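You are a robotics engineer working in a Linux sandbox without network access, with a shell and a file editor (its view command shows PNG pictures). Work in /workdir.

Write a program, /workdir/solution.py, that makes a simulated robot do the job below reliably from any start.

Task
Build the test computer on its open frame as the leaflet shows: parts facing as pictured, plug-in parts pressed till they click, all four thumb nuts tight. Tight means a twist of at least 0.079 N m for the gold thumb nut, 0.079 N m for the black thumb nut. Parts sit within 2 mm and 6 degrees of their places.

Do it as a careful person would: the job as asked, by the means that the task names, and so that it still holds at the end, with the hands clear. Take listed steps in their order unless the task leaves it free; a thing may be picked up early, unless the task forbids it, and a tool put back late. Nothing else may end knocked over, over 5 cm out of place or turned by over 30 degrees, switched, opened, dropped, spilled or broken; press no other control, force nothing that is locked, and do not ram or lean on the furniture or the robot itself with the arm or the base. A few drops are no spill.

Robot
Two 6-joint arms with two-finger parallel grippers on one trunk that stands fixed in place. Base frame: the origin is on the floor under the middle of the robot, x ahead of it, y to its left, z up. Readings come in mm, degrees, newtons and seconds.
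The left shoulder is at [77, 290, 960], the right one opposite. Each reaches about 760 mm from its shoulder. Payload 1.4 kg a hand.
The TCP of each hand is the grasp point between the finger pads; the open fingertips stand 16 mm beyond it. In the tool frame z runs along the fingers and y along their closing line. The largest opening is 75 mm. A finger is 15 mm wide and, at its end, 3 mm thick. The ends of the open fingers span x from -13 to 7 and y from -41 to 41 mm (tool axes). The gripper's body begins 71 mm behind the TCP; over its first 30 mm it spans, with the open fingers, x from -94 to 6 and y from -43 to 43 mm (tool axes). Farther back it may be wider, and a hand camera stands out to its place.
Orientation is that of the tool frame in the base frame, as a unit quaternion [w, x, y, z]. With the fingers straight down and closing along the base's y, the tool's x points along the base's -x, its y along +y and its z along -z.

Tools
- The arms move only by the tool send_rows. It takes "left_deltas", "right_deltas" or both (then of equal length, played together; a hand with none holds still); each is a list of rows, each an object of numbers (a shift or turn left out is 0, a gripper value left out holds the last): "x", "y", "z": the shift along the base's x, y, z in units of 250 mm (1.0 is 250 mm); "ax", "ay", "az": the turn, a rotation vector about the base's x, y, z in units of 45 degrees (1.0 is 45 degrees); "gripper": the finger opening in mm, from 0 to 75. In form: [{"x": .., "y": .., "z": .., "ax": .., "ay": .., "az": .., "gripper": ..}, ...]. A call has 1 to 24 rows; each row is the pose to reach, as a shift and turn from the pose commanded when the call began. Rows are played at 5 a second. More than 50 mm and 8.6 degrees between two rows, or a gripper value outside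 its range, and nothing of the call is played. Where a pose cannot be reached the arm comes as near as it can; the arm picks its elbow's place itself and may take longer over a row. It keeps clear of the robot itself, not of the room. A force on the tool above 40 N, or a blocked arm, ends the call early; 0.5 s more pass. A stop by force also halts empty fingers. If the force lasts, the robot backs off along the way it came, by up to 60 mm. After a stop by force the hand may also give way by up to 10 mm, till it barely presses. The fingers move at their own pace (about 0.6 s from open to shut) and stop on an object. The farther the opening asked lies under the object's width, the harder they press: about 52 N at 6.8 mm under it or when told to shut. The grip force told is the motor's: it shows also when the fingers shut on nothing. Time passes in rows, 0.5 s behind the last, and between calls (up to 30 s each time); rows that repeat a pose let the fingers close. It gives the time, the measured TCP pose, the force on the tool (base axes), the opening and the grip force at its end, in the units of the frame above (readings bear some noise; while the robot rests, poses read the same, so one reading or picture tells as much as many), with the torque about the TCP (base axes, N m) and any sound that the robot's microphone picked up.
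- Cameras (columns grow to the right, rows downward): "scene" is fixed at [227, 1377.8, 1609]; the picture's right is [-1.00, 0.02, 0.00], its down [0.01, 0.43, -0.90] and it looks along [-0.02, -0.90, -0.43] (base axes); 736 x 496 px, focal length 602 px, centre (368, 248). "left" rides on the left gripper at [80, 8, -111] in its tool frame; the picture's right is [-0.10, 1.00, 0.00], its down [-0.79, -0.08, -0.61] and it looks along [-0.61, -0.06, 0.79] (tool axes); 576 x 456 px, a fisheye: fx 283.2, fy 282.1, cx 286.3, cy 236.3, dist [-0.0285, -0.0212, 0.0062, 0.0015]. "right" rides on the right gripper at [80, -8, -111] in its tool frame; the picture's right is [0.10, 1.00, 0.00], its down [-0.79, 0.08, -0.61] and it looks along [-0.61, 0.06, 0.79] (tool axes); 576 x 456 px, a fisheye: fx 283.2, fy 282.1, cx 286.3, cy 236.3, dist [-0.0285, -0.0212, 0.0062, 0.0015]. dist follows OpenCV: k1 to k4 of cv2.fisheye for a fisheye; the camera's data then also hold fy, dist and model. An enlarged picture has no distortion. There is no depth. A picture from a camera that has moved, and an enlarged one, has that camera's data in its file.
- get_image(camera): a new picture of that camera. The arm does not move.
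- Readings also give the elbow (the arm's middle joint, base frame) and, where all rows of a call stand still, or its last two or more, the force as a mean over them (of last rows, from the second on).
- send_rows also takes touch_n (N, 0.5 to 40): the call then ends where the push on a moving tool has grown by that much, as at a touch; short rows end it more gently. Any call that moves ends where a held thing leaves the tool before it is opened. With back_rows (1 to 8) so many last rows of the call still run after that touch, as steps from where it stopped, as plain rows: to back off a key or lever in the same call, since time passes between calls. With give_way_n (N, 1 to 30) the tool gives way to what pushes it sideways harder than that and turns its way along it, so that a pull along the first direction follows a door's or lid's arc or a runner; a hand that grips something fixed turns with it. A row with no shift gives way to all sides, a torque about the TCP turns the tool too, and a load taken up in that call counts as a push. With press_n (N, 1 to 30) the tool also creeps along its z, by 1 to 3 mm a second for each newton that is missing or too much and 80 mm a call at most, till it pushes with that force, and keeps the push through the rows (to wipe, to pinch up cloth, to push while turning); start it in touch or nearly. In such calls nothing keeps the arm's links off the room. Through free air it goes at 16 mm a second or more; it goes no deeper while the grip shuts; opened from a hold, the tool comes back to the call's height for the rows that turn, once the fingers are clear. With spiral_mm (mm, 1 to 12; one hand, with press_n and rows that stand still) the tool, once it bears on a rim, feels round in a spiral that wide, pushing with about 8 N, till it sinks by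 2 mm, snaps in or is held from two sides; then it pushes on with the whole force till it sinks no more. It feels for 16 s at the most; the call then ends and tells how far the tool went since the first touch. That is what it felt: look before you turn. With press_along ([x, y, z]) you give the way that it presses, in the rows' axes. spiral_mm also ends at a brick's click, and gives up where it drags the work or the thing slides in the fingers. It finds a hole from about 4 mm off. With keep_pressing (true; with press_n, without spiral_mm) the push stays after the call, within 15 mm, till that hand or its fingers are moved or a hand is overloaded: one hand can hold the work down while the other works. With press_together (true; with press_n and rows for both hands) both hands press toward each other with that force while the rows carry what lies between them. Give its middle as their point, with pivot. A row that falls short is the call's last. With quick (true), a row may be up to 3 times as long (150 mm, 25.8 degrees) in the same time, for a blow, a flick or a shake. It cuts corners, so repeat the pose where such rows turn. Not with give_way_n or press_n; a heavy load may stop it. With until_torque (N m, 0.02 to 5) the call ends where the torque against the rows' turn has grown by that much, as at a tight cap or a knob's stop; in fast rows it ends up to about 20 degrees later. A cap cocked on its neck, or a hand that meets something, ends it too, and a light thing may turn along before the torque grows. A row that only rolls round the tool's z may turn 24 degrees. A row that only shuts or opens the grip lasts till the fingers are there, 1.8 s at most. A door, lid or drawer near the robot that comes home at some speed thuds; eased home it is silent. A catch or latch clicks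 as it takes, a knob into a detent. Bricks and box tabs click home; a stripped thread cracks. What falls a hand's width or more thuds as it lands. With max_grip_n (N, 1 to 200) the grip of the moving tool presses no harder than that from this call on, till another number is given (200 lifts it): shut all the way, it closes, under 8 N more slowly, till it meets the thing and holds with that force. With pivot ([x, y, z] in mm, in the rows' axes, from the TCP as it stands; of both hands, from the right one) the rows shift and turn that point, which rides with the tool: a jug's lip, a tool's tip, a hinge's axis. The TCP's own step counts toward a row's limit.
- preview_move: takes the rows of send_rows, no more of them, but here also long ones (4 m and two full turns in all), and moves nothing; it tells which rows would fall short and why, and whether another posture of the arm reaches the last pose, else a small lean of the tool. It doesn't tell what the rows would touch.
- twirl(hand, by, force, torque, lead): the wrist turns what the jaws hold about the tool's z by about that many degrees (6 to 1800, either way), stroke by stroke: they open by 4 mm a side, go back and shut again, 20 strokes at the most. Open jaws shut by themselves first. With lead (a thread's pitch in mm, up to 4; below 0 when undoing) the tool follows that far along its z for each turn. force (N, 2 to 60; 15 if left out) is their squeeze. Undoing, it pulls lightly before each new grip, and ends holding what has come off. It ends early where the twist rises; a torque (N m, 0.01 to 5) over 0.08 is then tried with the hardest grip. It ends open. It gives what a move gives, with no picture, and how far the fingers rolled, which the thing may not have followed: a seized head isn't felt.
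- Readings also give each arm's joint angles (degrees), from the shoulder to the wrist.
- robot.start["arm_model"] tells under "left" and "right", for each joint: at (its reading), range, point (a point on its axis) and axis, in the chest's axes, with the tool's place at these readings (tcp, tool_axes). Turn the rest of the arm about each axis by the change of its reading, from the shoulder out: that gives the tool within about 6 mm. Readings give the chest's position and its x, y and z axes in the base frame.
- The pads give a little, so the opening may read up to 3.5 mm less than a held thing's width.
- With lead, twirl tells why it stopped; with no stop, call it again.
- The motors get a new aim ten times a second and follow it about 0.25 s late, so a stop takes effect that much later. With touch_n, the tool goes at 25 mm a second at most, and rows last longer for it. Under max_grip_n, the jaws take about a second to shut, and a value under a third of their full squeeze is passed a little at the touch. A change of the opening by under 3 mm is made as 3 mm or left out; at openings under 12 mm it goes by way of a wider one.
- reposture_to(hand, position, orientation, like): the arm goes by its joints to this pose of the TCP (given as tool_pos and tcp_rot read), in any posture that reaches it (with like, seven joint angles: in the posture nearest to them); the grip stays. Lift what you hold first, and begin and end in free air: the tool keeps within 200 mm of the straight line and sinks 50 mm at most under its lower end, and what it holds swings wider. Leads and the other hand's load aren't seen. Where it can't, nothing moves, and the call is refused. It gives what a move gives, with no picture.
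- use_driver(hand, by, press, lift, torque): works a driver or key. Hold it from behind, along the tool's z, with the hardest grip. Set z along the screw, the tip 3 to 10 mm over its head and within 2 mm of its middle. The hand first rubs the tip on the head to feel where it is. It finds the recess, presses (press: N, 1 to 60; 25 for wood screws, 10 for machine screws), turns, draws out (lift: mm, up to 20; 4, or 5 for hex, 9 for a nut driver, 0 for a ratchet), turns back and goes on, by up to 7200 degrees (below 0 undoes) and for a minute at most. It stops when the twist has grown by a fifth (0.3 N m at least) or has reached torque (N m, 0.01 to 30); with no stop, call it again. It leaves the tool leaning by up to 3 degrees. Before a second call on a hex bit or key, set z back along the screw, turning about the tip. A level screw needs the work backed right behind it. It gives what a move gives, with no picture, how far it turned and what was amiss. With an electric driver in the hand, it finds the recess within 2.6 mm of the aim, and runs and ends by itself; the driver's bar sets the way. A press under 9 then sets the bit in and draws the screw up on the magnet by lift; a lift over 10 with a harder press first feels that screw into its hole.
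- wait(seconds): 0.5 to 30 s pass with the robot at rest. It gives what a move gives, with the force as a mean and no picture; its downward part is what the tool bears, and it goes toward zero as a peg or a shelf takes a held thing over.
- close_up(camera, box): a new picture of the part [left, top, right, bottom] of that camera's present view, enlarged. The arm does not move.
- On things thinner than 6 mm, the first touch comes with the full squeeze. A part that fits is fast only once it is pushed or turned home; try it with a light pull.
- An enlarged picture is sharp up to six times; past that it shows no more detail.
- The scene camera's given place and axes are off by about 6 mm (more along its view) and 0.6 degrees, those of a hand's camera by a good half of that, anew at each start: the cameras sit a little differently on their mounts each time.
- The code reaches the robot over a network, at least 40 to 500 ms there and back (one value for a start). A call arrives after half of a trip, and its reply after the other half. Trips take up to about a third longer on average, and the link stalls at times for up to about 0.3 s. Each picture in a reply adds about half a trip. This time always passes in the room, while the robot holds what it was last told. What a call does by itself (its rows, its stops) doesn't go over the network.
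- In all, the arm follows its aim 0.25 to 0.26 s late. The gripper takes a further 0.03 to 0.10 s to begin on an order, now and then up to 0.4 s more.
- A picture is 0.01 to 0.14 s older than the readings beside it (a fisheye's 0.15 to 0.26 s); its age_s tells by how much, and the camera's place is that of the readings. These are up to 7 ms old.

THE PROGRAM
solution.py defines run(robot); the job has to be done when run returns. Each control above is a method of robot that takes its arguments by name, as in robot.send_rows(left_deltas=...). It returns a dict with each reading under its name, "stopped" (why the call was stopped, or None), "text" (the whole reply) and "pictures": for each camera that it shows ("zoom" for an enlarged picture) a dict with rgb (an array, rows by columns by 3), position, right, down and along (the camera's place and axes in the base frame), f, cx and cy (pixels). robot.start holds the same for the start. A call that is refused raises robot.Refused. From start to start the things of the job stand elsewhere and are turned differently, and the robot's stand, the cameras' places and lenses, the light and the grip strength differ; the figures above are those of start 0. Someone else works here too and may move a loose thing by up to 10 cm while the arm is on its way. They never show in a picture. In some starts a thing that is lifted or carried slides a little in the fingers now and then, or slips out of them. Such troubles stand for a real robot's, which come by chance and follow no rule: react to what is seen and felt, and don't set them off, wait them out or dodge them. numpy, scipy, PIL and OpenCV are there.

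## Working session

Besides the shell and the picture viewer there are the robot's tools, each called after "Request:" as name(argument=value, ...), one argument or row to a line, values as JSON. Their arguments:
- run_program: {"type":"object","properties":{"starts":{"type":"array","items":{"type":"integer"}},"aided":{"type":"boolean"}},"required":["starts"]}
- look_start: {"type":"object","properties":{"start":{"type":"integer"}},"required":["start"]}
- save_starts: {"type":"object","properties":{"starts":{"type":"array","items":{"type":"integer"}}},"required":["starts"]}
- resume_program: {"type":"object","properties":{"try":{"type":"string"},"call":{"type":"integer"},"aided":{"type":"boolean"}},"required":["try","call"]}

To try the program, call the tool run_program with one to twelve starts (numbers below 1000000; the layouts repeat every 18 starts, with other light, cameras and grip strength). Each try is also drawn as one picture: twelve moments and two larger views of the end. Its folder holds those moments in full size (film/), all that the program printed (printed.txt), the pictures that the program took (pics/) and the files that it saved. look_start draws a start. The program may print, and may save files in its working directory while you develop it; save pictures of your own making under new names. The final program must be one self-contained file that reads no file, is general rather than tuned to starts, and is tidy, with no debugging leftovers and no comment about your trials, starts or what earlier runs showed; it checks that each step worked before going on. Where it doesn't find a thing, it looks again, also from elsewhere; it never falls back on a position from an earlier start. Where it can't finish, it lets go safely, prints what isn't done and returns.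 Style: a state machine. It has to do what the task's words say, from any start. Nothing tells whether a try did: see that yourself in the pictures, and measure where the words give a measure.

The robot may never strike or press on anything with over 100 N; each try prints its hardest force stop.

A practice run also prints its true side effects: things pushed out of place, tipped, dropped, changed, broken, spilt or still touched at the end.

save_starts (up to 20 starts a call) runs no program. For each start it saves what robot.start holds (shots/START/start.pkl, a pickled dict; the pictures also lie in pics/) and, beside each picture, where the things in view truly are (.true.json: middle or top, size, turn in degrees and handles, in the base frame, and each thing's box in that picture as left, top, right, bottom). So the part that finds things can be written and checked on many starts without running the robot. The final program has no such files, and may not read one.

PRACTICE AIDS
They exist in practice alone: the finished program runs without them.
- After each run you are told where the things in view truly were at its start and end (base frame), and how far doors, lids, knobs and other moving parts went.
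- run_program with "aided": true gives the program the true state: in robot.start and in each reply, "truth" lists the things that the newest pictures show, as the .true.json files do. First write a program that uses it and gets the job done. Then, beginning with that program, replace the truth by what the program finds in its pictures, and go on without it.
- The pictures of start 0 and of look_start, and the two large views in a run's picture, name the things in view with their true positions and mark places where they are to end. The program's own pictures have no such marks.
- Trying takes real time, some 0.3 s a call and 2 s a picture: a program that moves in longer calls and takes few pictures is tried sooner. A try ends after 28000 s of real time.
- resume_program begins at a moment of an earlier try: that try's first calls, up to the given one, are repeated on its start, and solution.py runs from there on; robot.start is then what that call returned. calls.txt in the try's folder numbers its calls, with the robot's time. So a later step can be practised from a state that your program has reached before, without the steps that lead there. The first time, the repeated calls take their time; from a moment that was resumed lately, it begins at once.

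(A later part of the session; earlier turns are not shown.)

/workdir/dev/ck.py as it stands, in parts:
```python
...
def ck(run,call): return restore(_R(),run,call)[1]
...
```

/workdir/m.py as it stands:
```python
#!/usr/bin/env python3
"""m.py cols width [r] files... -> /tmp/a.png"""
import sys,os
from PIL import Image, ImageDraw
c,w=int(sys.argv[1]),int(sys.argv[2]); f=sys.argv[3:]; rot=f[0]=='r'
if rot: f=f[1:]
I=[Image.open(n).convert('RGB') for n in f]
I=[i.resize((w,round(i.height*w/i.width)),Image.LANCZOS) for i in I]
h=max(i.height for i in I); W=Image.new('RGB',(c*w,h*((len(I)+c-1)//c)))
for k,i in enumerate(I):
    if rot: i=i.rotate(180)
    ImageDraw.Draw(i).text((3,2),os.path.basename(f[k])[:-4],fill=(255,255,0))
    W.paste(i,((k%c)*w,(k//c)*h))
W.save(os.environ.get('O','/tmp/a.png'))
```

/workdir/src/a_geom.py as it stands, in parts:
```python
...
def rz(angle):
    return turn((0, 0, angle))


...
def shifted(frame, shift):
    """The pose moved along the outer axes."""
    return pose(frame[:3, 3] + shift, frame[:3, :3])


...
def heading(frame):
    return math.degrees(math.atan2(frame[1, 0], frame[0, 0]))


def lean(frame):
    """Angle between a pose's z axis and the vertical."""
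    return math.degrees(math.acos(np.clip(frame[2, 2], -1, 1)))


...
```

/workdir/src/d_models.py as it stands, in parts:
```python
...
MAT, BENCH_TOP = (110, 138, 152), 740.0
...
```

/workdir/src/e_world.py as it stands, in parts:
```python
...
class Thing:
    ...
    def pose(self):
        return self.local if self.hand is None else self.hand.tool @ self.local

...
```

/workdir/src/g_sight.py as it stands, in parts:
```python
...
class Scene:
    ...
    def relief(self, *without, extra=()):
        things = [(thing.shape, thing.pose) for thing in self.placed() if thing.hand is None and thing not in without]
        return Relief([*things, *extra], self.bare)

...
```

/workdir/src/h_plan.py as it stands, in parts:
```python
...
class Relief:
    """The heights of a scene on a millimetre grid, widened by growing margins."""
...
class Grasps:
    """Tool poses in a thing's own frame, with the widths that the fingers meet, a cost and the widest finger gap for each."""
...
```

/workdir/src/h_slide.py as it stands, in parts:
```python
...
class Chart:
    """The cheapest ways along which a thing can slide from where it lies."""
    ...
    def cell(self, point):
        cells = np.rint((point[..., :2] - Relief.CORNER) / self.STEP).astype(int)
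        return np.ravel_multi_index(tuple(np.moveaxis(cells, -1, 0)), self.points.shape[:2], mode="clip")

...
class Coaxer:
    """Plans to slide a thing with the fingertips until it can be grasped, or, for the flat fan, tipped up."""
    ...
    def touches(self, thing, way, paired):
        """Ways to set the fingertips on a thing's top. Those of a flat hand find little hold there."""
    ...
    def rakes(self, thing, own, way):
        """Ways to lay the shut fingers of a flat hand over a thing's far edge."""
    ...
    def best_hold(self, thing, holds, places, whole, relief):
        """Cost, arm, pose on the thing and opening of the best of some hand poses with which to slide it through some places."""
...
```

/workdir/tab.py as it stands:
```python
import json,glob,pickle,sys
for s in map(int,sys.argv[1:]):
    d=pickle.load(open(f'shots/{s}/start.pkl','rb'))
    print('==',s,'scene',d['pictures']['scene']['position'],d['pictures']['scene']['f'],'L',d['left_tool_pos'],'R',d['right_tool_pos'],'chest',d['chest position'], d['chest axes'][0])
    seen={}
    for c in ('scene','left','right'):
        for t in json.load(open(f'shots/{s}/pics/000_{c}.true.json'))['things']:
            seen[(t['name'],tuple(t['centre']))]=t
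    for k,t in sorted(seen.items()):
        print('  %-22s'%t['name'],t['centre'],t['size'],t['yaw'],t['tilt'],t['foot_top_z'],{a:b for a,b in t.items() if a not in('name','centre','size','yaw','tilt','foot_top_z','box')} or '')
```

```bash
cd /workdir && cat dev/ck.py; cat > /tmp/e1.py <<'EOF'
exec(open('/workdir/dev/ck.py').read())
job=ck('064_start38',715)
np.set_printoptions(precision=1,suppress=True,linewidth=200)
t=job.thing; sc=job.scene
print(t.name,t.pose[:3,3],[a.chain.base for a in sc.arms], sc.bench.pose[:3,3], heading(sc.bench.pose))
rel=sc.relief()
img=np.clip((rel.plain-BENCH_TOP+10)*4,0,255).astype(np.uint8)
cv2.imwrite('/tmp/rel.png',cv2.resize(img[200:750,500:1250][::-1,::-1],None,fx=2,fy=2))
co=Coaxer(job.planner); relief=sc.relief(t); whole=rel; own=Relief([(t.shape,t.pose)])
chart=Chart(t,relief,sc.arms)
for ang in range(90,271,15):
    way=rz(ang)[:,0]
    for L in (20,45):
        shift=L*way
        places=np.array([shifted(t.pose,s*shift) for s in (.25,.5,.75,1)])
        out=[]
        for name,holds in (('touch',list(co.touches(t,way,False))),('rake',list(co.rakes(t,own,way)))):
            if holds:
                c,arm,fr,op=co.best_hold(t,Grasps(*zip(*holds)),places,whole,relief)
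                tool=t.pose@fr
                out.append((name,round(c,1),round(180-lean(tool)),tool[:3,1].round(2)))
        print(ang,L,chart.costs[chart.cell(t.middle+shift)].round(),out)
EOF
OMP_NUM_THREADS=1 python3 /tmp/e1.py; ./m.py 2 800 /tmp/rel.png runs/064_start38/film/08_1410s.png
```

```text
# offline checkpoint loading: exec(open('dev/ck.py').read()); job=ck('037',171)
import glob,sys,pickle
exec(''.join(open(f).read() for f in sorted(glob.glob('/workdir/src/*.py'))))
exec(open('/workdir/dev/trace.py').read()); exec(open('/workdir/dev/harness.py').read()); TR['dir']='/tmp'
class _R: start={}; Refused=type('Refused',(Exception,),{})
def ck(run,call): return restore(_R(),run,call)[1]
exec(open('/workdir/dev/tools.py').read())
import json
def loadpic(run,name):
    d=json.load(open('/workdir/runs/%s/pics/%s.json'%(run,name))); d['rgb']=np.array(Image.open('/workdir/runs/%s/pics/%s.png'%(run,name)).convert('RGB')); return d
def pics(run): return sorted((os.path.basename(f)[:-5] for f in glob.glob('/workdir/runs/%s/pics/*.json'%run) if 'true' not in f),key=lambda n:int(n.split('_')[0]))
black nut [761.4 213.6 740. ] [array([ 60., 300., 960.]), array([  60., -300.,  960.])] [614.2 262.3 740. ] 0.0
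90 20 26.0 [('touch', np.float64(31.5), 64, array([0.6, 0.2, 0.8])), ('rake', np.float64(inf), 45, array([ 1.,  0., -0.]))]
90 45 57.0 [('touch', np.float64(31.4), 64, array([0.6, 0.2, 0.8])), ('rake', np.float64(inf), 45, array([ 1.,  0., -0.]))]
105 20 27.0 [('touch', np.float64(31.7), 64, array([0.6, 0.2, 0.8])), ('rake', np.float64(inf), 45, array([ 1.,  0., -0.]))]
105 45 53.0 [('touch', np.float64(31.4), 64, array([0.6, 0.2, 0.8])), ('rake', np.float64(inf), 45, array([ 1.,  0., -0.]))]
120 20 23.0 [('touch', np.float64(31.9), 64, array([-0.4,  0.5, -0.8])), ('rake', np.float64(inf), 45, array([ 1. ,  0.3, -0. ]))]
120 45 56.0 [('touch', np.float64(30.3), 64, array([-0.4,  0.5, -0.8])), ('rake', np.float64(inf), 45, array([ 1. ,  0.3, -0. ]))]
135 20 27.0 [('touch', np.float64(32.1), 64, array([-0.4,  0.5, -0.8])), ('rake', np.float64(inf), 45, array([ 0.9,  0.5, -0. ]))]
135 45 53.0 [('touch', np.float64(30.8), 64, array([-0.4,  0.5, -0.8])), ('rake', np.float64(inf), 45, array([ 0.9,  0.5, -0. ]))]
150 20 23.0 [('touch', np.float64(32.3), 64, array([-0.4,  0.5, -0.8])), ('rake', np.float64(inf), 45, array([ 0.7,  0.7, -0. ]))]
150 45 55.0 [('touch', np.float64(30.8), 64, array([-0.4,  0.5, -0.8])), ('rake', np.float64(inf), 45, array([ 0.7,  0.7, -0. ]))]
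165 20 27.0 [('touch', np.float64(32.4), 64, array([-0.4,  0.5, -0.8])), ('rake', np.float64(inf), 45, array([ 0.5,  0.9, -0. ]))]
165 45 53.0 [('touch', np.float64(31.6), 64, array([0.6, 0.2, 0.8])), ('rake', np.float64(inf), 45, array([ 0.5,  0.9, -0. ]))]
180 20 25.0 [('touch', np.float64(32.4), 64, array([-0.4,  0.5, -0.8])), ('rake', np.float64(inf), 45, array([ 0.3,  1. , -0. ]))]
180 45 56.0 [('touch', np.float64(31.6), 64, array([0.6, 0.2, 0.8])), ('rake', np.float64(inf), 45, array([ 0.3,  1. , -0. ]))]
195 20 27.0 [('touch', np.float64(32.4), 64, array([0.6, 0.2, 0.8])), ('rake', np.float64(inf), 45, array([-0.,  1.,  0.]))]
195 45 54.0 [('touch', np.float64(35.2), 55, array([-0.6,  0. , -0.8])), ('rake', np.float64(inf), 45, array([-0.,  1.,  0.]))]
210 20 23.0 [('touch', np.float64(32.2), 64, array([0.6, 0.2, 0.8])), ('rake', np.float64(inf), 45, array([-0.3,  1. , -0. ]))]
210 45 59.0 [('touch', np.float64(34.7), 55, array([-0.6,  0. , -0.8])), ('rake', np.float64(inf), 45, array([-0.3,  1. , -0. ]))]
225 20 27.0 [('touch', np.float64(35.4), 55, array([ 0.5, -0.3,  0.8])), ('rake', np.float64(inf), 45, array([-0.5,  0.9,  0. ]))]
225 45 58.0 [('touch', np.float64(34.2), 55, array([ 0.5, -0.3,  0.8])), ('rake', np.float64(inf), 45, array([-0.5,  0.9,  0. ]))]
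240 20 28.0 [('touch', np.float64(34.7), 55, array([ 0.5, -0.3,  0.8])), ('rake', np.float64(inf), 45, array([-0.7,  0.7,  0. ]))]
240 45 57.0 [('touch', np.float64(33.8), 55, array([ 0.5, -0.3,  0.8])), ('rake', np.float64(inf), 45, array([-0.7,  0.7,  0. ]))]
255 20 27.0 [('touch', np.float64(34.1), 55, array([ 0.5, -0.3,  0.8])), ('rake', np.float64(inf), 45, array([-0.9,  0.5,  0. ]))]
255 45 61.0 [('touch', np.float64(33.7), 55, array([ 0.5, -0.3,  0.8])), ('rake', np.float64(inf), 45, array([-0.9,  0.5,  0. ]))]
270 20 26.0 [('touch', np.float64(34.5), 55, array([ 0.5, -0.3,  0.8])), ('rake', np.float64(inf), 45, array([-1. ,  0.3,  0. ]))]
270 45 59.0 [('touch', np.float64(inf), 0, array([ 1.,  0., -0.])), ('rake', np.float64(inf), 45, array([-1. ,  0.3,  0. ]))]
```

View /tmp/a.png

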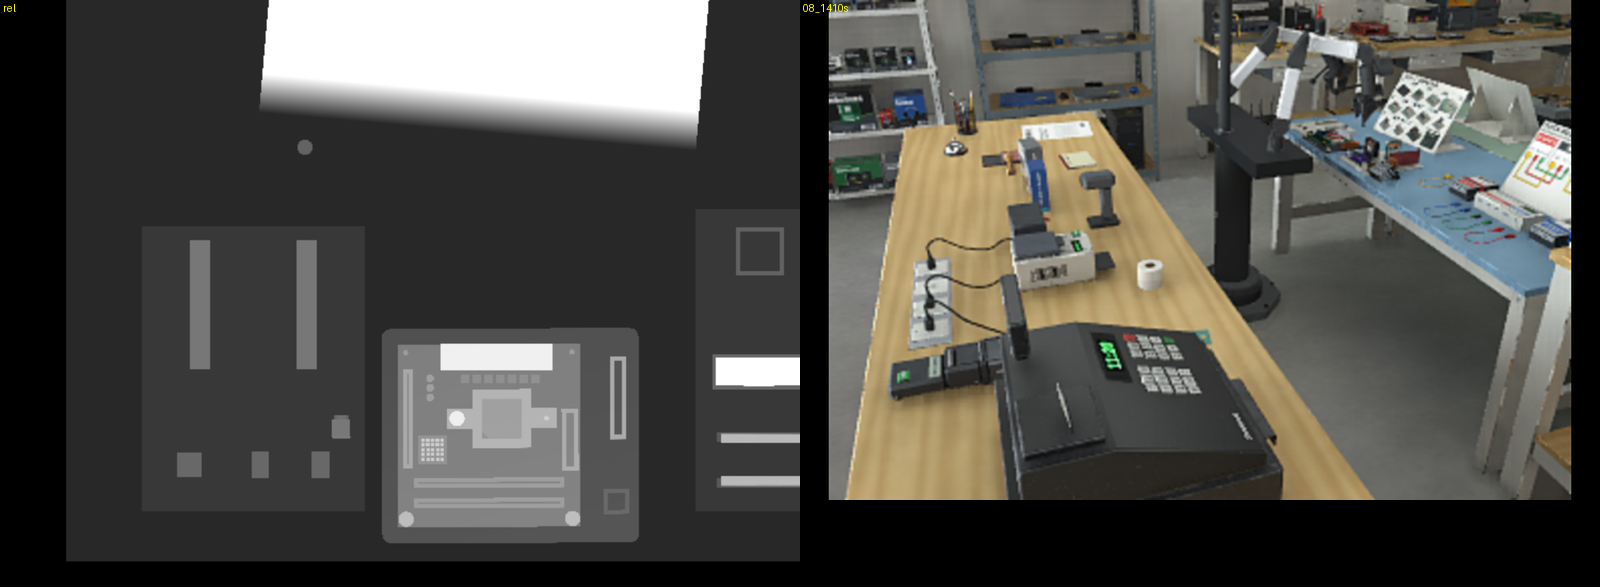

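```bash
cd /workdir && cat src/f_arm.py; cat src/b_kin.py; grep -n "FINGER_LEVELS\|SHUT_TIPS" src/*.py | head; grep -n -A22 "^def hand_body" src/d_models.py
```

```text
# ---------------------------------------------------------------------- arms

SHUT_TIPS = oblong((-5.9, 6.6), (-2.8, 2.8), TIP)


class Trouble(Exception):
    """A step did not go as it should."""


class Ear:
    """Counts the push fits that have clicked home and not popped out again, and keeps where a hand was at the last pop."""

    def __init__(self):
        self.clicks, self.popped = 0, None


class Arm:
    """One arm. Poses given to it are true ones: it allows for calibration, friction, load and soft joints."""

    STIFFNESS = np.array([80.0, 80.0, 80.0, 10.0, 10.0, 10.0]) * 1000 * np.pi / 180
    LAG = np.array([0.25, 0.75, 0.6, 0.55, 0.45, 0.33])
    RUN_UP = np.array([0.35, 0.8, 0.8, 0.8, 0.7, 0.7])
    PACE = np.array([0.2, 0.12, 0.12, 0.16, 0.2, 1.0])

    def __init__(self, robot, side, belief, ear):
        self.robot, self.side, self.chain, self.ear = robot, side, Chain(side), ear
        self.posture, self.clicked = Posture(np.zeros(6), np.zeros(6)), False
        self.note(robot.start)
        self.aim = self.posture.q.copy()
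        self.lens = View(robot.start["pictures"][side])
        self.calibration = Calibration(self.chain, inverse(self.chain.tool(self.aim)) @ self.lens.read, belief)
        self.leads = np.array([-self.LAG, self.LAG])
        self.resting = self.chain.joints(pose((350, 430 * self.chain.mirror, 1000), hand_axes(10 * self.chain.mirror, 8)))
        self.goal, self.load, self.gain, self.oriented, self.watching = self.aim.copy(), None, np.ones(3), False, False

    @property
    def tool(self):
        return self.calibration.tool(self.posture)

    @property
    def eye(self):
        return self.calibration.eye(self.posture)

    def note(self, reply):
        w, x, y, z = reply[self.side + "_tcp_rot"]
        self.posture.q = self.chain.joints(pose(reply[self.side + "_tool_pos"], Rotation.from_quat((x, y, z, w)).as_matrix()))
        self.opening, self.force = reply[self.side + "_gripper_width"], np.array(reply[self.side + "_ft_force"])
        self.moment = np.array(reply[self.side + "_moment"])
        self.reply, self.heard = reply, " ".join(line for line in reply["text"].splitlines() if line.startswith("heard"))
        for sound in re.findall("click|snap|pop", self.heard):
            self.clicked = sound != "pop"
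            self.ear.clicks += 1 if self.clicked else -1
            self.ear.popped = self.ear.popped if self.clicked else self.tool[:3, 3]

    def picture(self, box=None):
        """A picture, or an enlarged part of one, taken while the arm is at rest."""
        for _ in range(4):
            if box is None:
                picture = self.robot.get_image(camera=self.side)["pictures"][self.side]
            else:
                picture = self.robot.close_up(camera=self.side, box=[float(edge) for edge in box])["pictures"]["zoom"]
            view, before = View(picture, gain=self.gain), self.posture.q
            self.posture.q = self.chain.joints(view.read @ inverse(self.calibration.mount))
            if np.abs(self.posture.q - before).max() < 0.4:
                break
            trace("swinging", self.posture.q - before)
        self.calibration.wander(1.0)
        view.eye = self.eye
        return view

    def yielding(self, q, force, point):
        """Degrees that the joints give way to a force at a point in the tool frame."""
        points, hinges, tool = self.chain.links(q)
        return (np.cross(apply(tool, point) - points, force) * hinges).sum(1) / self.STIFFNESS

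    def command(self, q, way):
        """The joint command under which the arm stops at q when it comes from a given side."""
        aim = q + self.leads.mean(0) + way * (self.leads[1] - self.leads[0]) / 2
        if self.load is not None:
            aim = aim + self.yielding(q, UP * self.load.kind.weight, apply(self.load.local, self.load.kind.centre))
        return aim

    def play(self, aims, opening=None, **options):
        """Sends joint commands as rows."""
        aims = [np.clip(aim, np.maximum(JOINT_LOW, (-180, -180, LEAST_BEND - 6.0, -180, -180, -180)) + 0.1, JOINT_HIGH - 0.1) for aim in aims]
        longest = np.array([46.0, 8.2]) * (3 if options.get("quick") else 1)
        tools = [self.chain.tool(aim) for aim in (self.aim, *aims)]
        counts = [math.floor((gap(a, b) / longest).max()) + 1 for a, b in zip(tools, tools[1:])]
        aims = [aim for a, b, count in zip([self.aim, *aims], aims, counts) for aim in np.linspace(a, b, count + 1)[1:]]
        while aims:
            part, aims, start = aims[:24], aims[24:], self.chain.tool(self.aim)
            steps = [np.r_[(tool[:3, 3] - start[:3, 3]) / 250, turn_of(tool[:3, :3] @ start[:3, :3].T) / 45]
                     for tool in map(self.chain.tool, part)]
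            rows = [dict(zip(("x", "y", "z", "ax", "ay", "az"), map(float, step))) for step in steps]
            if opening is not None:
                rows[0]["gripper"] = opening
            self.note(self.robot.send_rows(**{self.side + "_deltas": rows}, **options))
            self.calibration.wander(np.abs(part[-1] - self.aim).max())
            for aim in part:
                self.posture.trend = np.clip(self.posture.trend + (aim - self.aim) / self.LAG, -1, 1)
                self.aim = aim
            if self.reply["stopped"] or "out of reach" in self.reply["text"]:
                reason = self.reply["stopped"] or "out of reach"
                self.relax()
                raise Trouble(f"the {self.side} arm was stopped: {reason}")

    def relax(self):
        """Makes the present pose the commanded one."""
        self.aim, self.goal = self.posture.q.copy(), self.posture.q.copy()
        tool = self.chain.tool(self.aim)
        x, y, z, w = Rotation.from_matrix(tool[:3, :3]).as_quat()
        self.note(self.robot.reposture_to(hand=self.side, position=tool[:3, 3].tolist(), orientation=[w, x, y, z]))

    def timed(self, aims, speed):
        """Rows along a string of commands, of so many millimetres at most, that go gently at the ends and near full stretch."""
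        aims = np.array([self.aim, *aims])
        shares = np.linspace(0, 1, 9)[1:, None]
        fine = np.vstack([aims[:1], *(a + shares * (b - a) for a, b in zip(aims, aims[1:]))])
        tools = [self.chain.tool(q) for q in fine]
        steps = np.c_[[gap(a, b) for a, b in zip(tools, tools[1:])], np.abs(np.diff(fine, axis=0))]
        limits = np.r_[speed, min(7.5, speed / 3), np.maximum(speed * self.PACE, 1.5)]
        stretched = steps[:, 4] / np.interp(fine[1:, 2], (30, 55), (1.1, 5.0))
        clock = np.cumsum(np.r_[0.0, np.maximum((steps / limits).max(1), stretched) + 1e-9])
        count = math.ceil(clock[-1]) + 2
        pace = np.minimum(np.minimum(np.arange(1, count + 1), np.arange(count, 0, -1)), 3.0)
        pace = np.full(count, 1.0) if count < 5 else pace
        while clock[-1] * pace.max() / pace.sum() > 1.0:
            pace = np.insert(pace, len(pace) // 2, pace.max())
        moments = np.cumsum(pace) / pace.sum() * clock[-1]
        rows = np.stack([np.interp(moments, clock, joint) for joint in fine.T], 1)
        return [*rows, rows[-1]]

    def commands(self, path):
        """Commands for a string of joint positions, each leading in the direction in which the joint moves."""
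        aims, way, last = [], self.posture.trend, self.goal
        for q in path:
            way = np.clip(way + (q - last) / 0.1, -1, 1)
            aims.append(self.command(q, way))
            last = q
        return aims

    def follow(self, path, speed=40.0):
        rows = self.timed(self.commands(path), speed)
        self.play(rows + rows[-1:] * 2 * (speed > 20))
        self.goal = path[-1]

    def line(self, start, end):
        """Joint positions along the straight way between two poses."""
        count = math.ceil(max(gap(start, end)) / 8) + 1
        return [self.reaching(blend(start, end, share)) for share in np.linspace(0, 1, count + 1)[1:]]

    def reaching(self, tool):
        """The joint position for a pose. Where the arm is too short, the hand leans out about its own or its load's foot."""
        def leaning(angle):
            return self.calibration.exact(turned_about(tool, foot, turn(angle * axis)))

        def spare(angle):
            q = leaning(angle)
            return min(q[2] - LEAST_BEND, JOINT_HIGH[3] - 1.0 - q[3])

        points = apply(tool, SHUT_TIPS if self.load is None else apply(self.load.local, self.load.shape.corners))
        foot, axis = points[points[:, 2] < points[:, 2].min() + 4.0].mean(0), unit(np.cross(tool[:3, 3] - self.chain.base, UP))
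        return within_range(leaning(brentq(spare, 0.0, 30.0, xtol=0.02) if spare(0.0) < 0 < spare(30.0) else 0.0))

    def slide(self, tool, speed=12.0):
        self.follow(self.line(self.tool, tool), speed)

    def approach(self, tool, back):
        """Comes to a pose from a little way back, with every joint running up from a known side."""
        start = within_range(self.calibration.exact(shifted(tool, back)))
        step = self.calibration.exact(tool) - start
        way = np.where(np.abs(step) > 0.15, np.sign(step), (1, 1, 1, 1, 1, self.chain.mirror))
        q = self.calibration.exact(tool, way)
        behind = q - way * np.maximum(np.abs(step), self.RUN_UP)
        first, second, last = self.command(behind, -way), self.command(behind, way), self.command(q, way)
        count = max(4, math.ceil(norm(back) / 6))
        rows = self.timed([first], 15.0) + [second + (last - second) * share for share in np.linspace(0, 1, count + 1)]
        self.play([*rows, last])
        self.goal = q
        if (self.tool - tool)[:3, 3] @ unit(back) < 2.5:
            self.learn_leads(q, (way > 0).astype(int))

    def learn_leads(self, q, side):
        effect = self.chain.jacobian(q) * np.repeat((1.0, 2.5), 3)[:, None]
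        miss = np.clip(np.linalg.solve(effect.T @ effect + 0.8 * np.eye(6), effect.T @ effect @ (q - self.posture.q)), -1, 1)
        self.leads[side, np.arange(6)] += 0.5 * miss
        self.leads[1 - side, np.arange(6)] += 0.2 * miss
        self.leads = np.clip(self.leads, [-2.4 * self.LAG, 0 * self.LAG], [0 * self.LAG, 2.4 * self.LAG])

    def strength(self, q, point, way=-UP):
        """The hardest push at a point in the tool frame that the soft joints can keep up."""
        give = self.yielding(q, 20.0 * way, point)
        far, wide = gap(self.chain.tool(q), self.chain.tool(q + give))
        return 20.0 * min(112.0 / far, 18.5 / wide, 9.7 / abs(give[1]))

    def push(self, tool, force, point, rows=5):
        """Aims at a pose and leans toward it with a force that acts at a point in the tool frame."""
        q = self.calibration.exact(tool)
        aim = self.command(q, np.zeros(6)) + self.yielding(q, force, point)
        far, wide = gap(self.chain.tool(self.aim), self.chain.tool(aim))
        rows = max(rows, math.ceil(max(far / 30, wide / 5)))
        self.play([self.aim + (aim - self.aim) * share for share in (*np.linspace(0, 1, rows + 1)[1:], 1.0)])
        self.goal = self.posture.q.copy()

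    def thrust(self, tool, force, point):
        """Raises a push for a moment to more than the arm can keep up."""
        q = self.calibration.exact(tool)
        top = self.command(q, np.zeros(6)) + self.yielding(q, force, point)
        far, wide = gap(self.chain.tool(self.aim), self.chain.tool(top))
        rise = np.linspace(self.aim, top, math.ceil(max(far / 130, wide / 23)) + 1)
        self.play([*rise[1:], top, top, *rise[-2::-1], self.aim], quick=True)
        self.goal = self.posture.q.copy()

    def haul(self, path, force, point):
        """Moves along joint positions against a force."""
        forces = np.broadcast_to(force, (len(path), 3))
        aims = [aim + self.yielding(q, load, point) for aim, q, load in zip(self.commands(path), path, forces)]
        self.play(self.timed(aims, 6.0))
        self.goal = self.posture.q.copy()

    def stir(self, tool, radius, force, point):
        """Presses down at a pose while going round it in ever smaller circles."""
        angles = np.radians(np.arange(0, 22 * 50, 50))
        ways = np.c_[np.cos(angles), np.sin(angles), 0 * angles]
        sizes = np.linspace(1.0, 0.25, len(ways))
        path = [self.calibration.exact(shifted(tool, radius * size * way)) for size, way in zip(sizes, ways)]
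        forces = [force * (0.25 * size * np.cross(UP, way) - UP) for size, way in zip(sizes, ways)]
        aims = [aim + self.yielding(q, load, point) for aim, q, load in zip(self.commands(path), path, forces)]
        q = self.calibration.exact(tool)
        self.play([*aims, *[self.command(q, np.zeros(6)) + self.yielding(q, -force * UP, point)] * 2])
        self.goal = self.posture.q.copy()

    def spin(self, tool, angle, step, force=np.zeros(3), middle=None, opening=None):
        """Turns the hand from a pose about a vertical axis, by so many degrees a row, after setting the fingers."""
        count, middle = math.ceil(abs(angle) / step), tool[:3, 3] if middle is None else middle
        shares = np.r_[0.5, np.arange(1.5, count + 1), count + 1] / (count + 1)
        path = [self.calibration.exact(turned_about(tool, middle, rz(angle * share))) for share in shares]
        aims = [aim + self.yielding(q, force, np.zeros(3)) for aim, q in zip(self.commands(path), path)]
        self.play([self.aim] * (opening is not None) + [*aims, aims[-1]], opening, quick=step > 7)
        self.goal = path[-1]

    def holds(self, width):
        """Whether the shut fingers stand far enough apart to have a thing of some width between them."""
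        return self.opening > max(0.85 * width - 1.5, width - 7.0)

    def grip(self, opening):
        self.note(self.robot.send_rows(**{self.side + "_deltas": [{"gripper": float(np.clip(opening, 0, 75))}] * 2}))


def drawn_in(q):
    """Joint positions with an overstretched elbow bent a little, without turning the hand."""
    short = np.maximum(LEAST_BEND - q[..., 2:3], 0.0)
    return q + short * (0, 0, 1, -1, 0, 0) + np.minimum(short, LEAST_BEND - STRAIGHT) / 2 * (0, -1, 0, 1, 0, 0)


def within_range(q):
    """The nearest joint position that the arm can take."""
    return np.clip(drawn_in(q), JOINT_LOW, JOINT_HIGH)

# ---------------------------------------------------------------- kinematics

JOINT_LOW = np.array([-100.0, -88.0, 2.0, -88.0, 12.0, -118.0])
JOINT_HIGH = np.array([100.0, 118.0, 165.0, 88.0, 168.0, 118.0])
STRAIGHT, LEAST_BEND = 13.8, 32.0  # elbow angles; between the two the arm does not keep steady
UPPER_ARM = 264.0
FOREARM = np.array([245.0, 0.0, 60.0])
WRIST_LINK = 74.0
WRIST_TO_TCP = np.array([44.0, 0.0, 166.3])
FLANGE = np.array([[0.0, 0.0, 1.0], [0.0, 1.0, 0.0], [-1.0, 0.0, 0.0]])


class Chain:
    """Forward and inverse kinematics of one arm."""

    def __init__(self, side):
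        self.mirror = 1.0 if side == "left" else -1.0
        self.base = np.array([60.0, 300.0 * self.mirror, 960.0])

    def links(self, q):
        """Points and axes of the six joints, and the tool's pose."""
        m = self.mirror
        swing = rz(-m * q[0])
        shoulder = self.base + swing[:, 0] * 20.0
        elbow = shoulder + swing @ ry(q[1])[:, 2] * UPPER_ARM
        knuckle = elbow + swing @ ry(q[1] + q[2] - 90) @ FOREARM
        link = swing @ ry(q[1] + q[2] + q[3] - 90)
        wrist = knuckle + link[:, 0] * WRIST_LINK
        axes = link @ rz(m * (q[4] - 90)) @ rx(-m * q[5]) @ FLANGE
        points = np.array([self.base, shoulder, elbow, knuckle, wrist, wrist])
        side = swing[:, 1]
        hinges = np.array([-m * UP, side, side, side, m * link[:, 2], -m * axes[:, 2]])
        return points, hinges, pose(wrist + axes @ WRIST_TO_TCP, axes)

    def tool(self, q):
        return self.links(q)[2]

    def jacobian(self, q):
        """Shift (mm) and turn (degrees) of the tool for one degree at each joint."""
        points, hinges, tool = self.links(q)
        return np.vstack([np.radians(np.cross(hinges, tool[:3, 3] - points)).T, hinges.T])

    def joints(self, tools):
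        """Joint angles for one or many tool poses, with the elbow up. Too far a pose gives an overstretched elbow."""
        m = self.mirror
        axes = tools[..., :3, :3]
        wrist = tools[..., :3, 3] - axes @ WRIST_TO_TCP - self.base
        azimuth = np.arctan2(wrist[..., 1], wrist[..., 0])
        cos, sin = np.cos(azimuth)[..., None], np.sin(azimuth)[..., None]
        rows = axes @ FLANGE.T
        forward, side = cos * rows[..., 0, :] + sin * rows[..., 1, :], cos * rows[..., 1, :] - sin * rows[..., 0, :]
        pitch = np.arctan2(-rows[..., 2, 0], forward[..., 0])
        bend = np.arcsin(np.clip(side[..., 0], -1, 1))
        roll = np.arctan2(-side[..., 2], side[..., 1])
        ahead = np.hypot(wrist[..., 0], wrist[..., 1]) - 20.0 - WRIST_LINK * np.cos(pitch)
        above = wrist[..., 2] + WRIST_LINK * np.sin(pitch)
        reach, fore = np.hypot(ahead, above), math.hypot(FOREARM[0], FOREARM[2])
        inner = np.arccos(np.clip((UPPER_ARM ** 2 + reach ** 2 - fore ** 2) / (2 * UPPER_ARM * reach), -1, 1))
        crook = np.arccos(np.clip((reach ** 2 - UPPER_ARM ** 2 - fore ** 2) / (2 * UPPER_ARM * fore), -1, 1))
        second = np.arctan2(ahead, above) - inner
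        third = crook + math.atan2(FOREARM[2], FOREARM[0]) - np.maximum(reach / (UPPER_ARM + fore) - 1, 0)
        fourth = wrap(pitch + np.pi / 2 - second - third, 2 * np.pi)
        return np.degrees(np.stack([-m * azimuth, second, third, fourth, np.pi / 2 + m * bend, -m * roll], -1))

    def motors(self, tools, q):
        """The middles of the housings that stand out round the wrist, for one or many tool poses and their joint angles."""
        azimuth, pitch = np.radians(-self.mirror * q[..., 0]), np.radians(q[..., 1:4].sum(-1) - 90)
        level = np.stack([np.cos(azimuth), np.sin(azimuth), 0 * azimuth], -1)
        cos, sin = np.cos(pitch)[..., None], np.sin(pitch)[..., None]
        along, outward = cos * level - sin * UP, sin * level + cos * UP
        wrist = tools[..., :3, 3] - tools[..., :3, :3] @ WRIST_TO_TCP
        return np.stack([wrist + 52.0 * outward, wrist + 88.0 * outward, wrist - WRIST_LINK * along], -2)

    def bones(self, q):
        """Points along the middles of the forearm, the wrist, its motor and the hand."""
        points, _, tool = self.links(q)
        wrist = points[4]
        ends = (points[2:4], (points[3], wrist), (wrist, self.motors(tool, q)[1]), (wrist, wrist + 100.0 * tool[:3, 2]))
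        return np.vstack([np.linspace(first, last, 8) for first, last in ends])


def leeway(q):
    """Degrees left before a joint ends or the elbow is stretched; negative where out of reach."""
    return np.minimum(np.minimum(q - JOINT_LOW, JOINT_HIGH - q).min(-1), 1.0 + (q[..., 2] - LEAST_BEND) / 1.5)
src/d_models.py:8:FINGER_LEVELS = ((TIP, -5.9, 0.1, 2.8), (-11.3, -29.7, 0.9, 7.6), (-52.0, -65.4, 3.5, 24.5))
src/d_models.py:24:                 for z, back, inner, outer in FINGER_LEVELS]
src/f_arm.py:5:SHUT_TIPS = oblong((-5.9, 6.6), (-2.8, 2.8), TIP)
src/f_arm.py:163:        points = apply(tool, SHUT_TIPS if self.load is None else apply(self.load.local, self.load.shape.corners))
src/h_plan.py:27:            for k, (first, second) in enumerate(zip(FINGER_LEVELS, FINGER_LEVELS[1:])):
src/h_plan.py:423:            touching = SHUT_TIPS[SHUT_TIPS @ axes[2] < (SHUT_TIPS @ axes[2]).min() + 0.1]
src/h_slide.py:62:        tips = SHUT_TIPS @ axes.T
11:def hand_body():
12-    """Gripper body, wrist and camera in the tool frame."""
13-    return [box((-94, 7), (-43, 43), (-101, -62), None, sharp=False),
14-            rod(-44, 0, 60, (-200, -86), None, sides=8, sharp=False),
15-            box((-20, 75), (-12, 12), (-150, -125), None, sharp=False),
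16-            box((-18, 18), (-20, 20), (-25, -1), None, pose((80, 0, -111), ry(-37)), sharp=False)]
17-
18-
19-@functools.lru_cache(maxsize=64)
20-def hand_shape(opening):
21-    solids = hand_body()
22-    for side in (1, -1):
23-        rings = [oblong((back, 6.6), (side * (opening / 2 + inner), side * (opening / 2 + outer)), z)
24-                 for z, back, inner, outer in FINGER_LEVELS]
25-        solids += [Solid(rings[0], rings[1], FINGER), Solid(rings[1], rings[2], FINGER),
26-                   box((-94, 7), sorted((side * (opening / 2 + 3), side * (opening / 2 + 25))), (-66, -52), None,
27-                       sharp=False)]
28-    return Shape(solids)
29-
30-
31-GREEN, SILVER, WHITE, BLACK = (50, 88, 62), (166, 170, 168), (172, 172, 158), (34, 35, 35)
32-BLUE, RED, GREY, PITCH = (52, 92, 150), (142, 54, 49), (58, 60, 60), (18, 18, 18)
33-BRASS, COPPER, SNOW, TRAY = (140, 118, 58), (176, 111, 68), (212, 215, 205), (139, 140, 128)
```

```bash
cd /workdir && grep -H "^coax\|^dragged\|^shoved" runs/0[4-6]*/printed.txt | grep -A1 "nut\|button\|heat" | grep -v "^--" | cut -c1-170 | head -70; python3 tab.py 8; ls runs | tail -32 | tr '\n' ' '
```

```text
runs/043_start11/printed.txt:coax gold nut drag right -44.27 0.0 [ -3.09 -38.02   0.  ] [ 390.   -150.    740.02]
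runs/043_start11/printed.txt:dragged [ -3.09 -38.02   0.  ] [ -4.3  -44.4    1.27] [0.5 1.1 2.4]
runs/043_start11/printed.txt:coax gold nut drag left -38.77 0.0 [-28.39   0.81   0.  ] [ 364.19 -142.63  746.59]
runs/043_start11/printed.txt:dragged [-28.39   0.81   0.  ] [-16.92  -4.55  -3.95] [ 4.  -1.8  1.7]
runs/043_start4/printed.txt:coax button drag right -37.43 0.0 [-14.65  26.39   0.  ] [603.03  19.89 747.8 ]
runs/043_start4/printed.txt:dragged [-14.65  26.39   0.  ] [-10.47  23.93   0.08] [ 0.1 -1.9  3.7]
runs/043_start4/printed.txt:coax button drag left -36.34 0.0 [-20.58  14.84   0.  ] [586.84  34.61 747.84]
runs/043_start4/printed.txt:dragged [-20.58  14.84   0.  ] [-23.41  15.05  -1.18] [ 2.3 -1.8  4.2]
runs/052_start26/printed.txt:coax gold nut drag left -30.83 0.0 [-34.79  14.44   0.  ] [704.99 135.01 740.02]
runs/052_start26/printed.txt:dragged [-34.79  14.44   0.  ] [-35.35  13.13  -0.33] [ 0.8 -1.4  3. ]
runs/052_start26/printed.txt:coax black nut drag left -23.69 0.0 [-24.15  27.19   0.  ] [704.97  75.01 740.02]
runs/052_start26/printed.txt:dragged [-24.15  27.19   0.  ] [-26.2   25.    -0.55] [ 2.8 -2.   3.8]
runs/052_start26/printed.txt:coax black nut drag left -36.07 0.0 [-29.61  34.04   0.  ] [674.96 105.13 740.02]
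runs/052_start26/printed.txt:dragged [-29.61  34.04   0.  ] [-28.87  31.72  -0.64] [ 0.9 -2.5  3.8]
runs/052_start51/printed.txt:coax button drag right -43.28 0.0 [-24.42  77.38   0.  ] [ 669.96 -110.    760.62]
runs/052_start51/printed.txt:dragged [-24.42  77.38   0.  ] [-35.18  84.3   -1.48] [-0.4 -0.8  2. ]
runs/054_start30/printed.txt:coax button drag right -46.48 0.0 [-58.26   8.6    0.  ] [495.55 -44.98 747.95]
runs/054_start30/printed.txt:dragged [-58.26   8.6    0.  ] [-58.37   7.2    0.46] [2.3 0.4 3.5]
runs/054_start30/printed.txt:coax button drag right -50.03 0.0 [-68.51   4.76   0.  ] [445.21 -42.35 748.13]
runs/054_start30/printed.txt:dragged [-68.51   4.76   0.  ] [-67.84   1.99  -0.79] [2.1 0.4 3.8]
runs/056_start69/printed.txt:coax button drag right -36.14 0.0 [-9.4  39.38  0.  ] [ 674.29 -151.13  747.95]
runs/056_start69/printed.txt:coax button drag right -27.99 0.0 [-2.96 40.4   0.  ] [ 680.95 -160.42  747.99]
runs/056_start69/printed.txt:dragged [-2.96 40.4   0.  ] [26.32 13.25 31.69] [-4.8 -5.2 12.2]
runs/056_start69/printed.txt:coax button drag right -39.42 0.0 [ 2.03 61.53  0.  ] [ 673.02 -167.91  747.98]
runs/056_start69/printed.txt:dragged [ 2.03 61.53  0.  ] [ 2.97 72.48 -0.59] [ 0.9 -0.8  4.8]
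runs/056_start69/printed.txt:coax button drag right -33.53 0.0 [-27.56  56.56   0.  ] [ 659.36 -108.91  748.07]
runs/056_start69/printed.txt:dragged [-27.56  56.56   0.  ] [-31.82  65.1  -12.92] [-1.5 -1.8  1.3]
runs/056_start69/printed.txt:coax button drag right -38.43 0.0 [-30.91  40.61   0.  ] [644.15 -94.7  750.78]
runs/056_start69/printed.txt:dragged [-30.91  40.61   0.  ] [-49.41  56.99 -16.4 ] [ 0.4 -0.4  1.4]
runs/056_start69/printed.txt:coax button drag right -45.37 0.0 [-68.67  12.38   0.  ] [ 590.6  -105.53  747.98]
runs/056_start69/printed.txt:dragged [-68.67  12.38   0.  ] [-67.39  12.3   -1.3 ] [ 2.5 -0.2  3.6]
runs/056_start69/printed.txt:coax button drag right -43.33 0.0 [-43.65  10.66   0.  ] [555.91 -95.51 747.84]
runs/056_start69/printed.txt:dragged [-43.65  10.66   0.  ] [-44.18  11.25  -0.6 ] [ 0.9 -0.3  2.7]
runs/056_start69/printed.txt:coax button drag right -44.99 0.0 [-47.99  -5.24   0.  ] [ 512.34 -100.29  747.65]
runs/056_start69/printed.txt:dragged [-47.99  -5.24   0.  ] [-60.65 -11.36 -14.51] [1.8 1.1 0.2]
runs/060_start35/printed.txt:coax black nut drag left -28.44 0.0 [-25.89  13.61   0.  ] [639.99 -10.02 740.01]
runs/060_start35/printed.txt:dragged [-25.89  13.61   0.  ] [-27.86  11.72  -0.7 ] [1.9 0.3 3.8]
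runs/060_start35/printed.txt:coax black nut drag right -34.2 0.0 [-34.3   -5.58   0.  ] [604.96 -14.89 740.19]
runs/060_start35/printed.txt:dragged [-34.3   -5.58   0.  ] [-30.38  -7.47  -0.09] [3.6 0.8 3.1]
runs/060_start35/printed.txt:coax black nut drag right -35.59 0.0 [-28.93   1.67   0.  ] [584.94 -14.96 740.15]
runs/060_start35/printed.txt:dragged [-28.93   1.67   0.  ] [-23.73  -2.78  -1.3 ] [ 5.2 -0.1  4.1]
runs/063_start21/printed.txt:coax button drag left -35.16 0.0 [-123.9     1.76    0.  ] [601.31 295.47 747.98]
runs/063_start21/printed.txt:dragged [-123.9     1.76    0.  ] [-139.47    3.74  -15.34] [ 2.2 -0.1  1.4]
runs/063_start21/printed.txt:coax button drag left -49.05 0.0 [-70.67 -30.14   0.  ] [598.21 265.4  748.03]
runs/063_start21/printed.txt:dragged [-70.67 -30.14   0.  ] [-62.89 -28.88  -1.1 ] [1.7 1.  4.5]
runs/063_start21/printed.txt:coax button drag left -44.54 0.0 [-32.6   26.99   0.  ] [570.17 295.55 747.96]
runs/063_start21/printed.txt:dragged [-32.6   26.99   0.  ] [-36.69  24.32  -0.96] [ 1.7 -0.4  4.4]
runs/064_start38/printed.txt:coax black nut drag left -21.35 0.0 [-46.46  51.4    0.  ] [714.98 265.01 740.01]
runs/064_start38/printed.txt:dragged [-46.46  51.4    0.  ] [-59.39  49.32 -13.24] [ 2.  -1.6  0.5]
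runs/064_start38/printed.txt:coax black nut drag left -18.59 0.0 [-47.94  33.51   0.  ] [714.85 245.01 739.87]
runs/064_start38/printed.txt:dragged [-47.94  33.51   0.  ] [-55.22  29.23 -12.42] [ 3.7 -1.5  2. ]
runs/064_start38/printed.txt:coax black nut drag left -20.43 0.0 [-48.62  54.24   0.  ] [714.92 265.11 740.99]
runs/064_start38/printed.txt:dragged [-48.62  54.24   0.  ] [-54.43  48.79 -12.23] [ 2.9 -2.3  1.1]
runs/064_start38/printed.txt:coax black nut drag left -19.88 0.0 [-49.73  54.18   0.  ] [714.9  264.99 739.65]
runs/064_start38/printed.txt:dragged [-49.73  54.18   0.  ] [-57.24  51.05 -11.78] [ 2.3 -2.1  1.7]
== 8 scene [ -569.8 -2590.6  1426.7] 524.0 L [299.9, 398.7, 955.6] R [292.7, -264.0, 958.8] chest [-0.1, 0.0, 960.0] [1.0, -0.0002, 0.0]
  bare mainboard         [615.0, 245.0, 776.0] [170.0, 170.0, 32.0] -90.0 0 [760.0, 792.0] 
  black thumb nut        [435.0, -71.0, 747.0] [14.0, 14.0, 15.0] 46.0 0 [740.0, 755.0] 
  chipset heat sink      [396.0, -382.0, 749.0] [20.0, 20.0, 18.0] 22.0 0 [740.0, 758.0] 
  contact frame          [465.0, 210.0, 759.0] [102.0, 54.0, 7.0] -90.0 0 [756.0, 763.0] 
  cooler fan             [552.0, -230.0, 784.0] [80.0, 25.0, 80.0] -90.0 0 [744.0, 824.0] 
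  desktop processor      [465.0, 305.0, 758.0] [40.0, 40.0, 5.0] -90.0 0 [756.0, 761.0] 
  gold thumb nut         [420.0, 29.0, 747.0] [14.0, 14.0, 15.0] -152.0 0 [740.0, 755.0] 
  open test frame        [586.0, -5.0, 756.0] [238.0, 198.0, 33.0] -90.0 0 [740.0, 773.0] 
  plug-in power module   [470.0, -377.0, 763.0] [9.0, 50.0, 38.0] -90.0 0 [744.0, 782.0] 
  purple memory module   [449.0, -260.0, 760.0] [133.0, 7.0, 33.0] -90.0 3 [744.0, 777.0] 
  purple memory module   [490.0, -260.0, 760.0] [133.0, 7.0, 33.0] -90.0 3 [744.0, 777.0] 
  slim graphics card     [615.0, -380.0, 783.0] [19.0, 144.0, 78.0] -90.0 0 [744.0, 822.0] 
  start button module    [425.0, -13.0, 748.0] [16.0, 16.0, 21.0] -114.0 90 [740.0, 756.0] 
  test drive             [595.0, -323.0, 794.0] [7.0, 70.0, 100.0] -90.0 0 [744.0, 844.0] 
  tower cooler           [451.0, -472.0, 767.0] [87.0, 68.0, 106.0] -77.0 118 [712.0, 822.0] 
047_start24 048_start24 049_start23 049_start24 050_start25 050_start28 051_start27 051_start34 052_start26 052_start51 053_start51 054_start19 054_start30 055_start45 055_start52 056_start63 056_start69 057_start22 057_start4 058_start63 058_start69 059_start63 060_start32 060_start35 061_start32 062_start32 063_start20 063_start21 064_start31 064_start36 064_start37 064_start38 
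```

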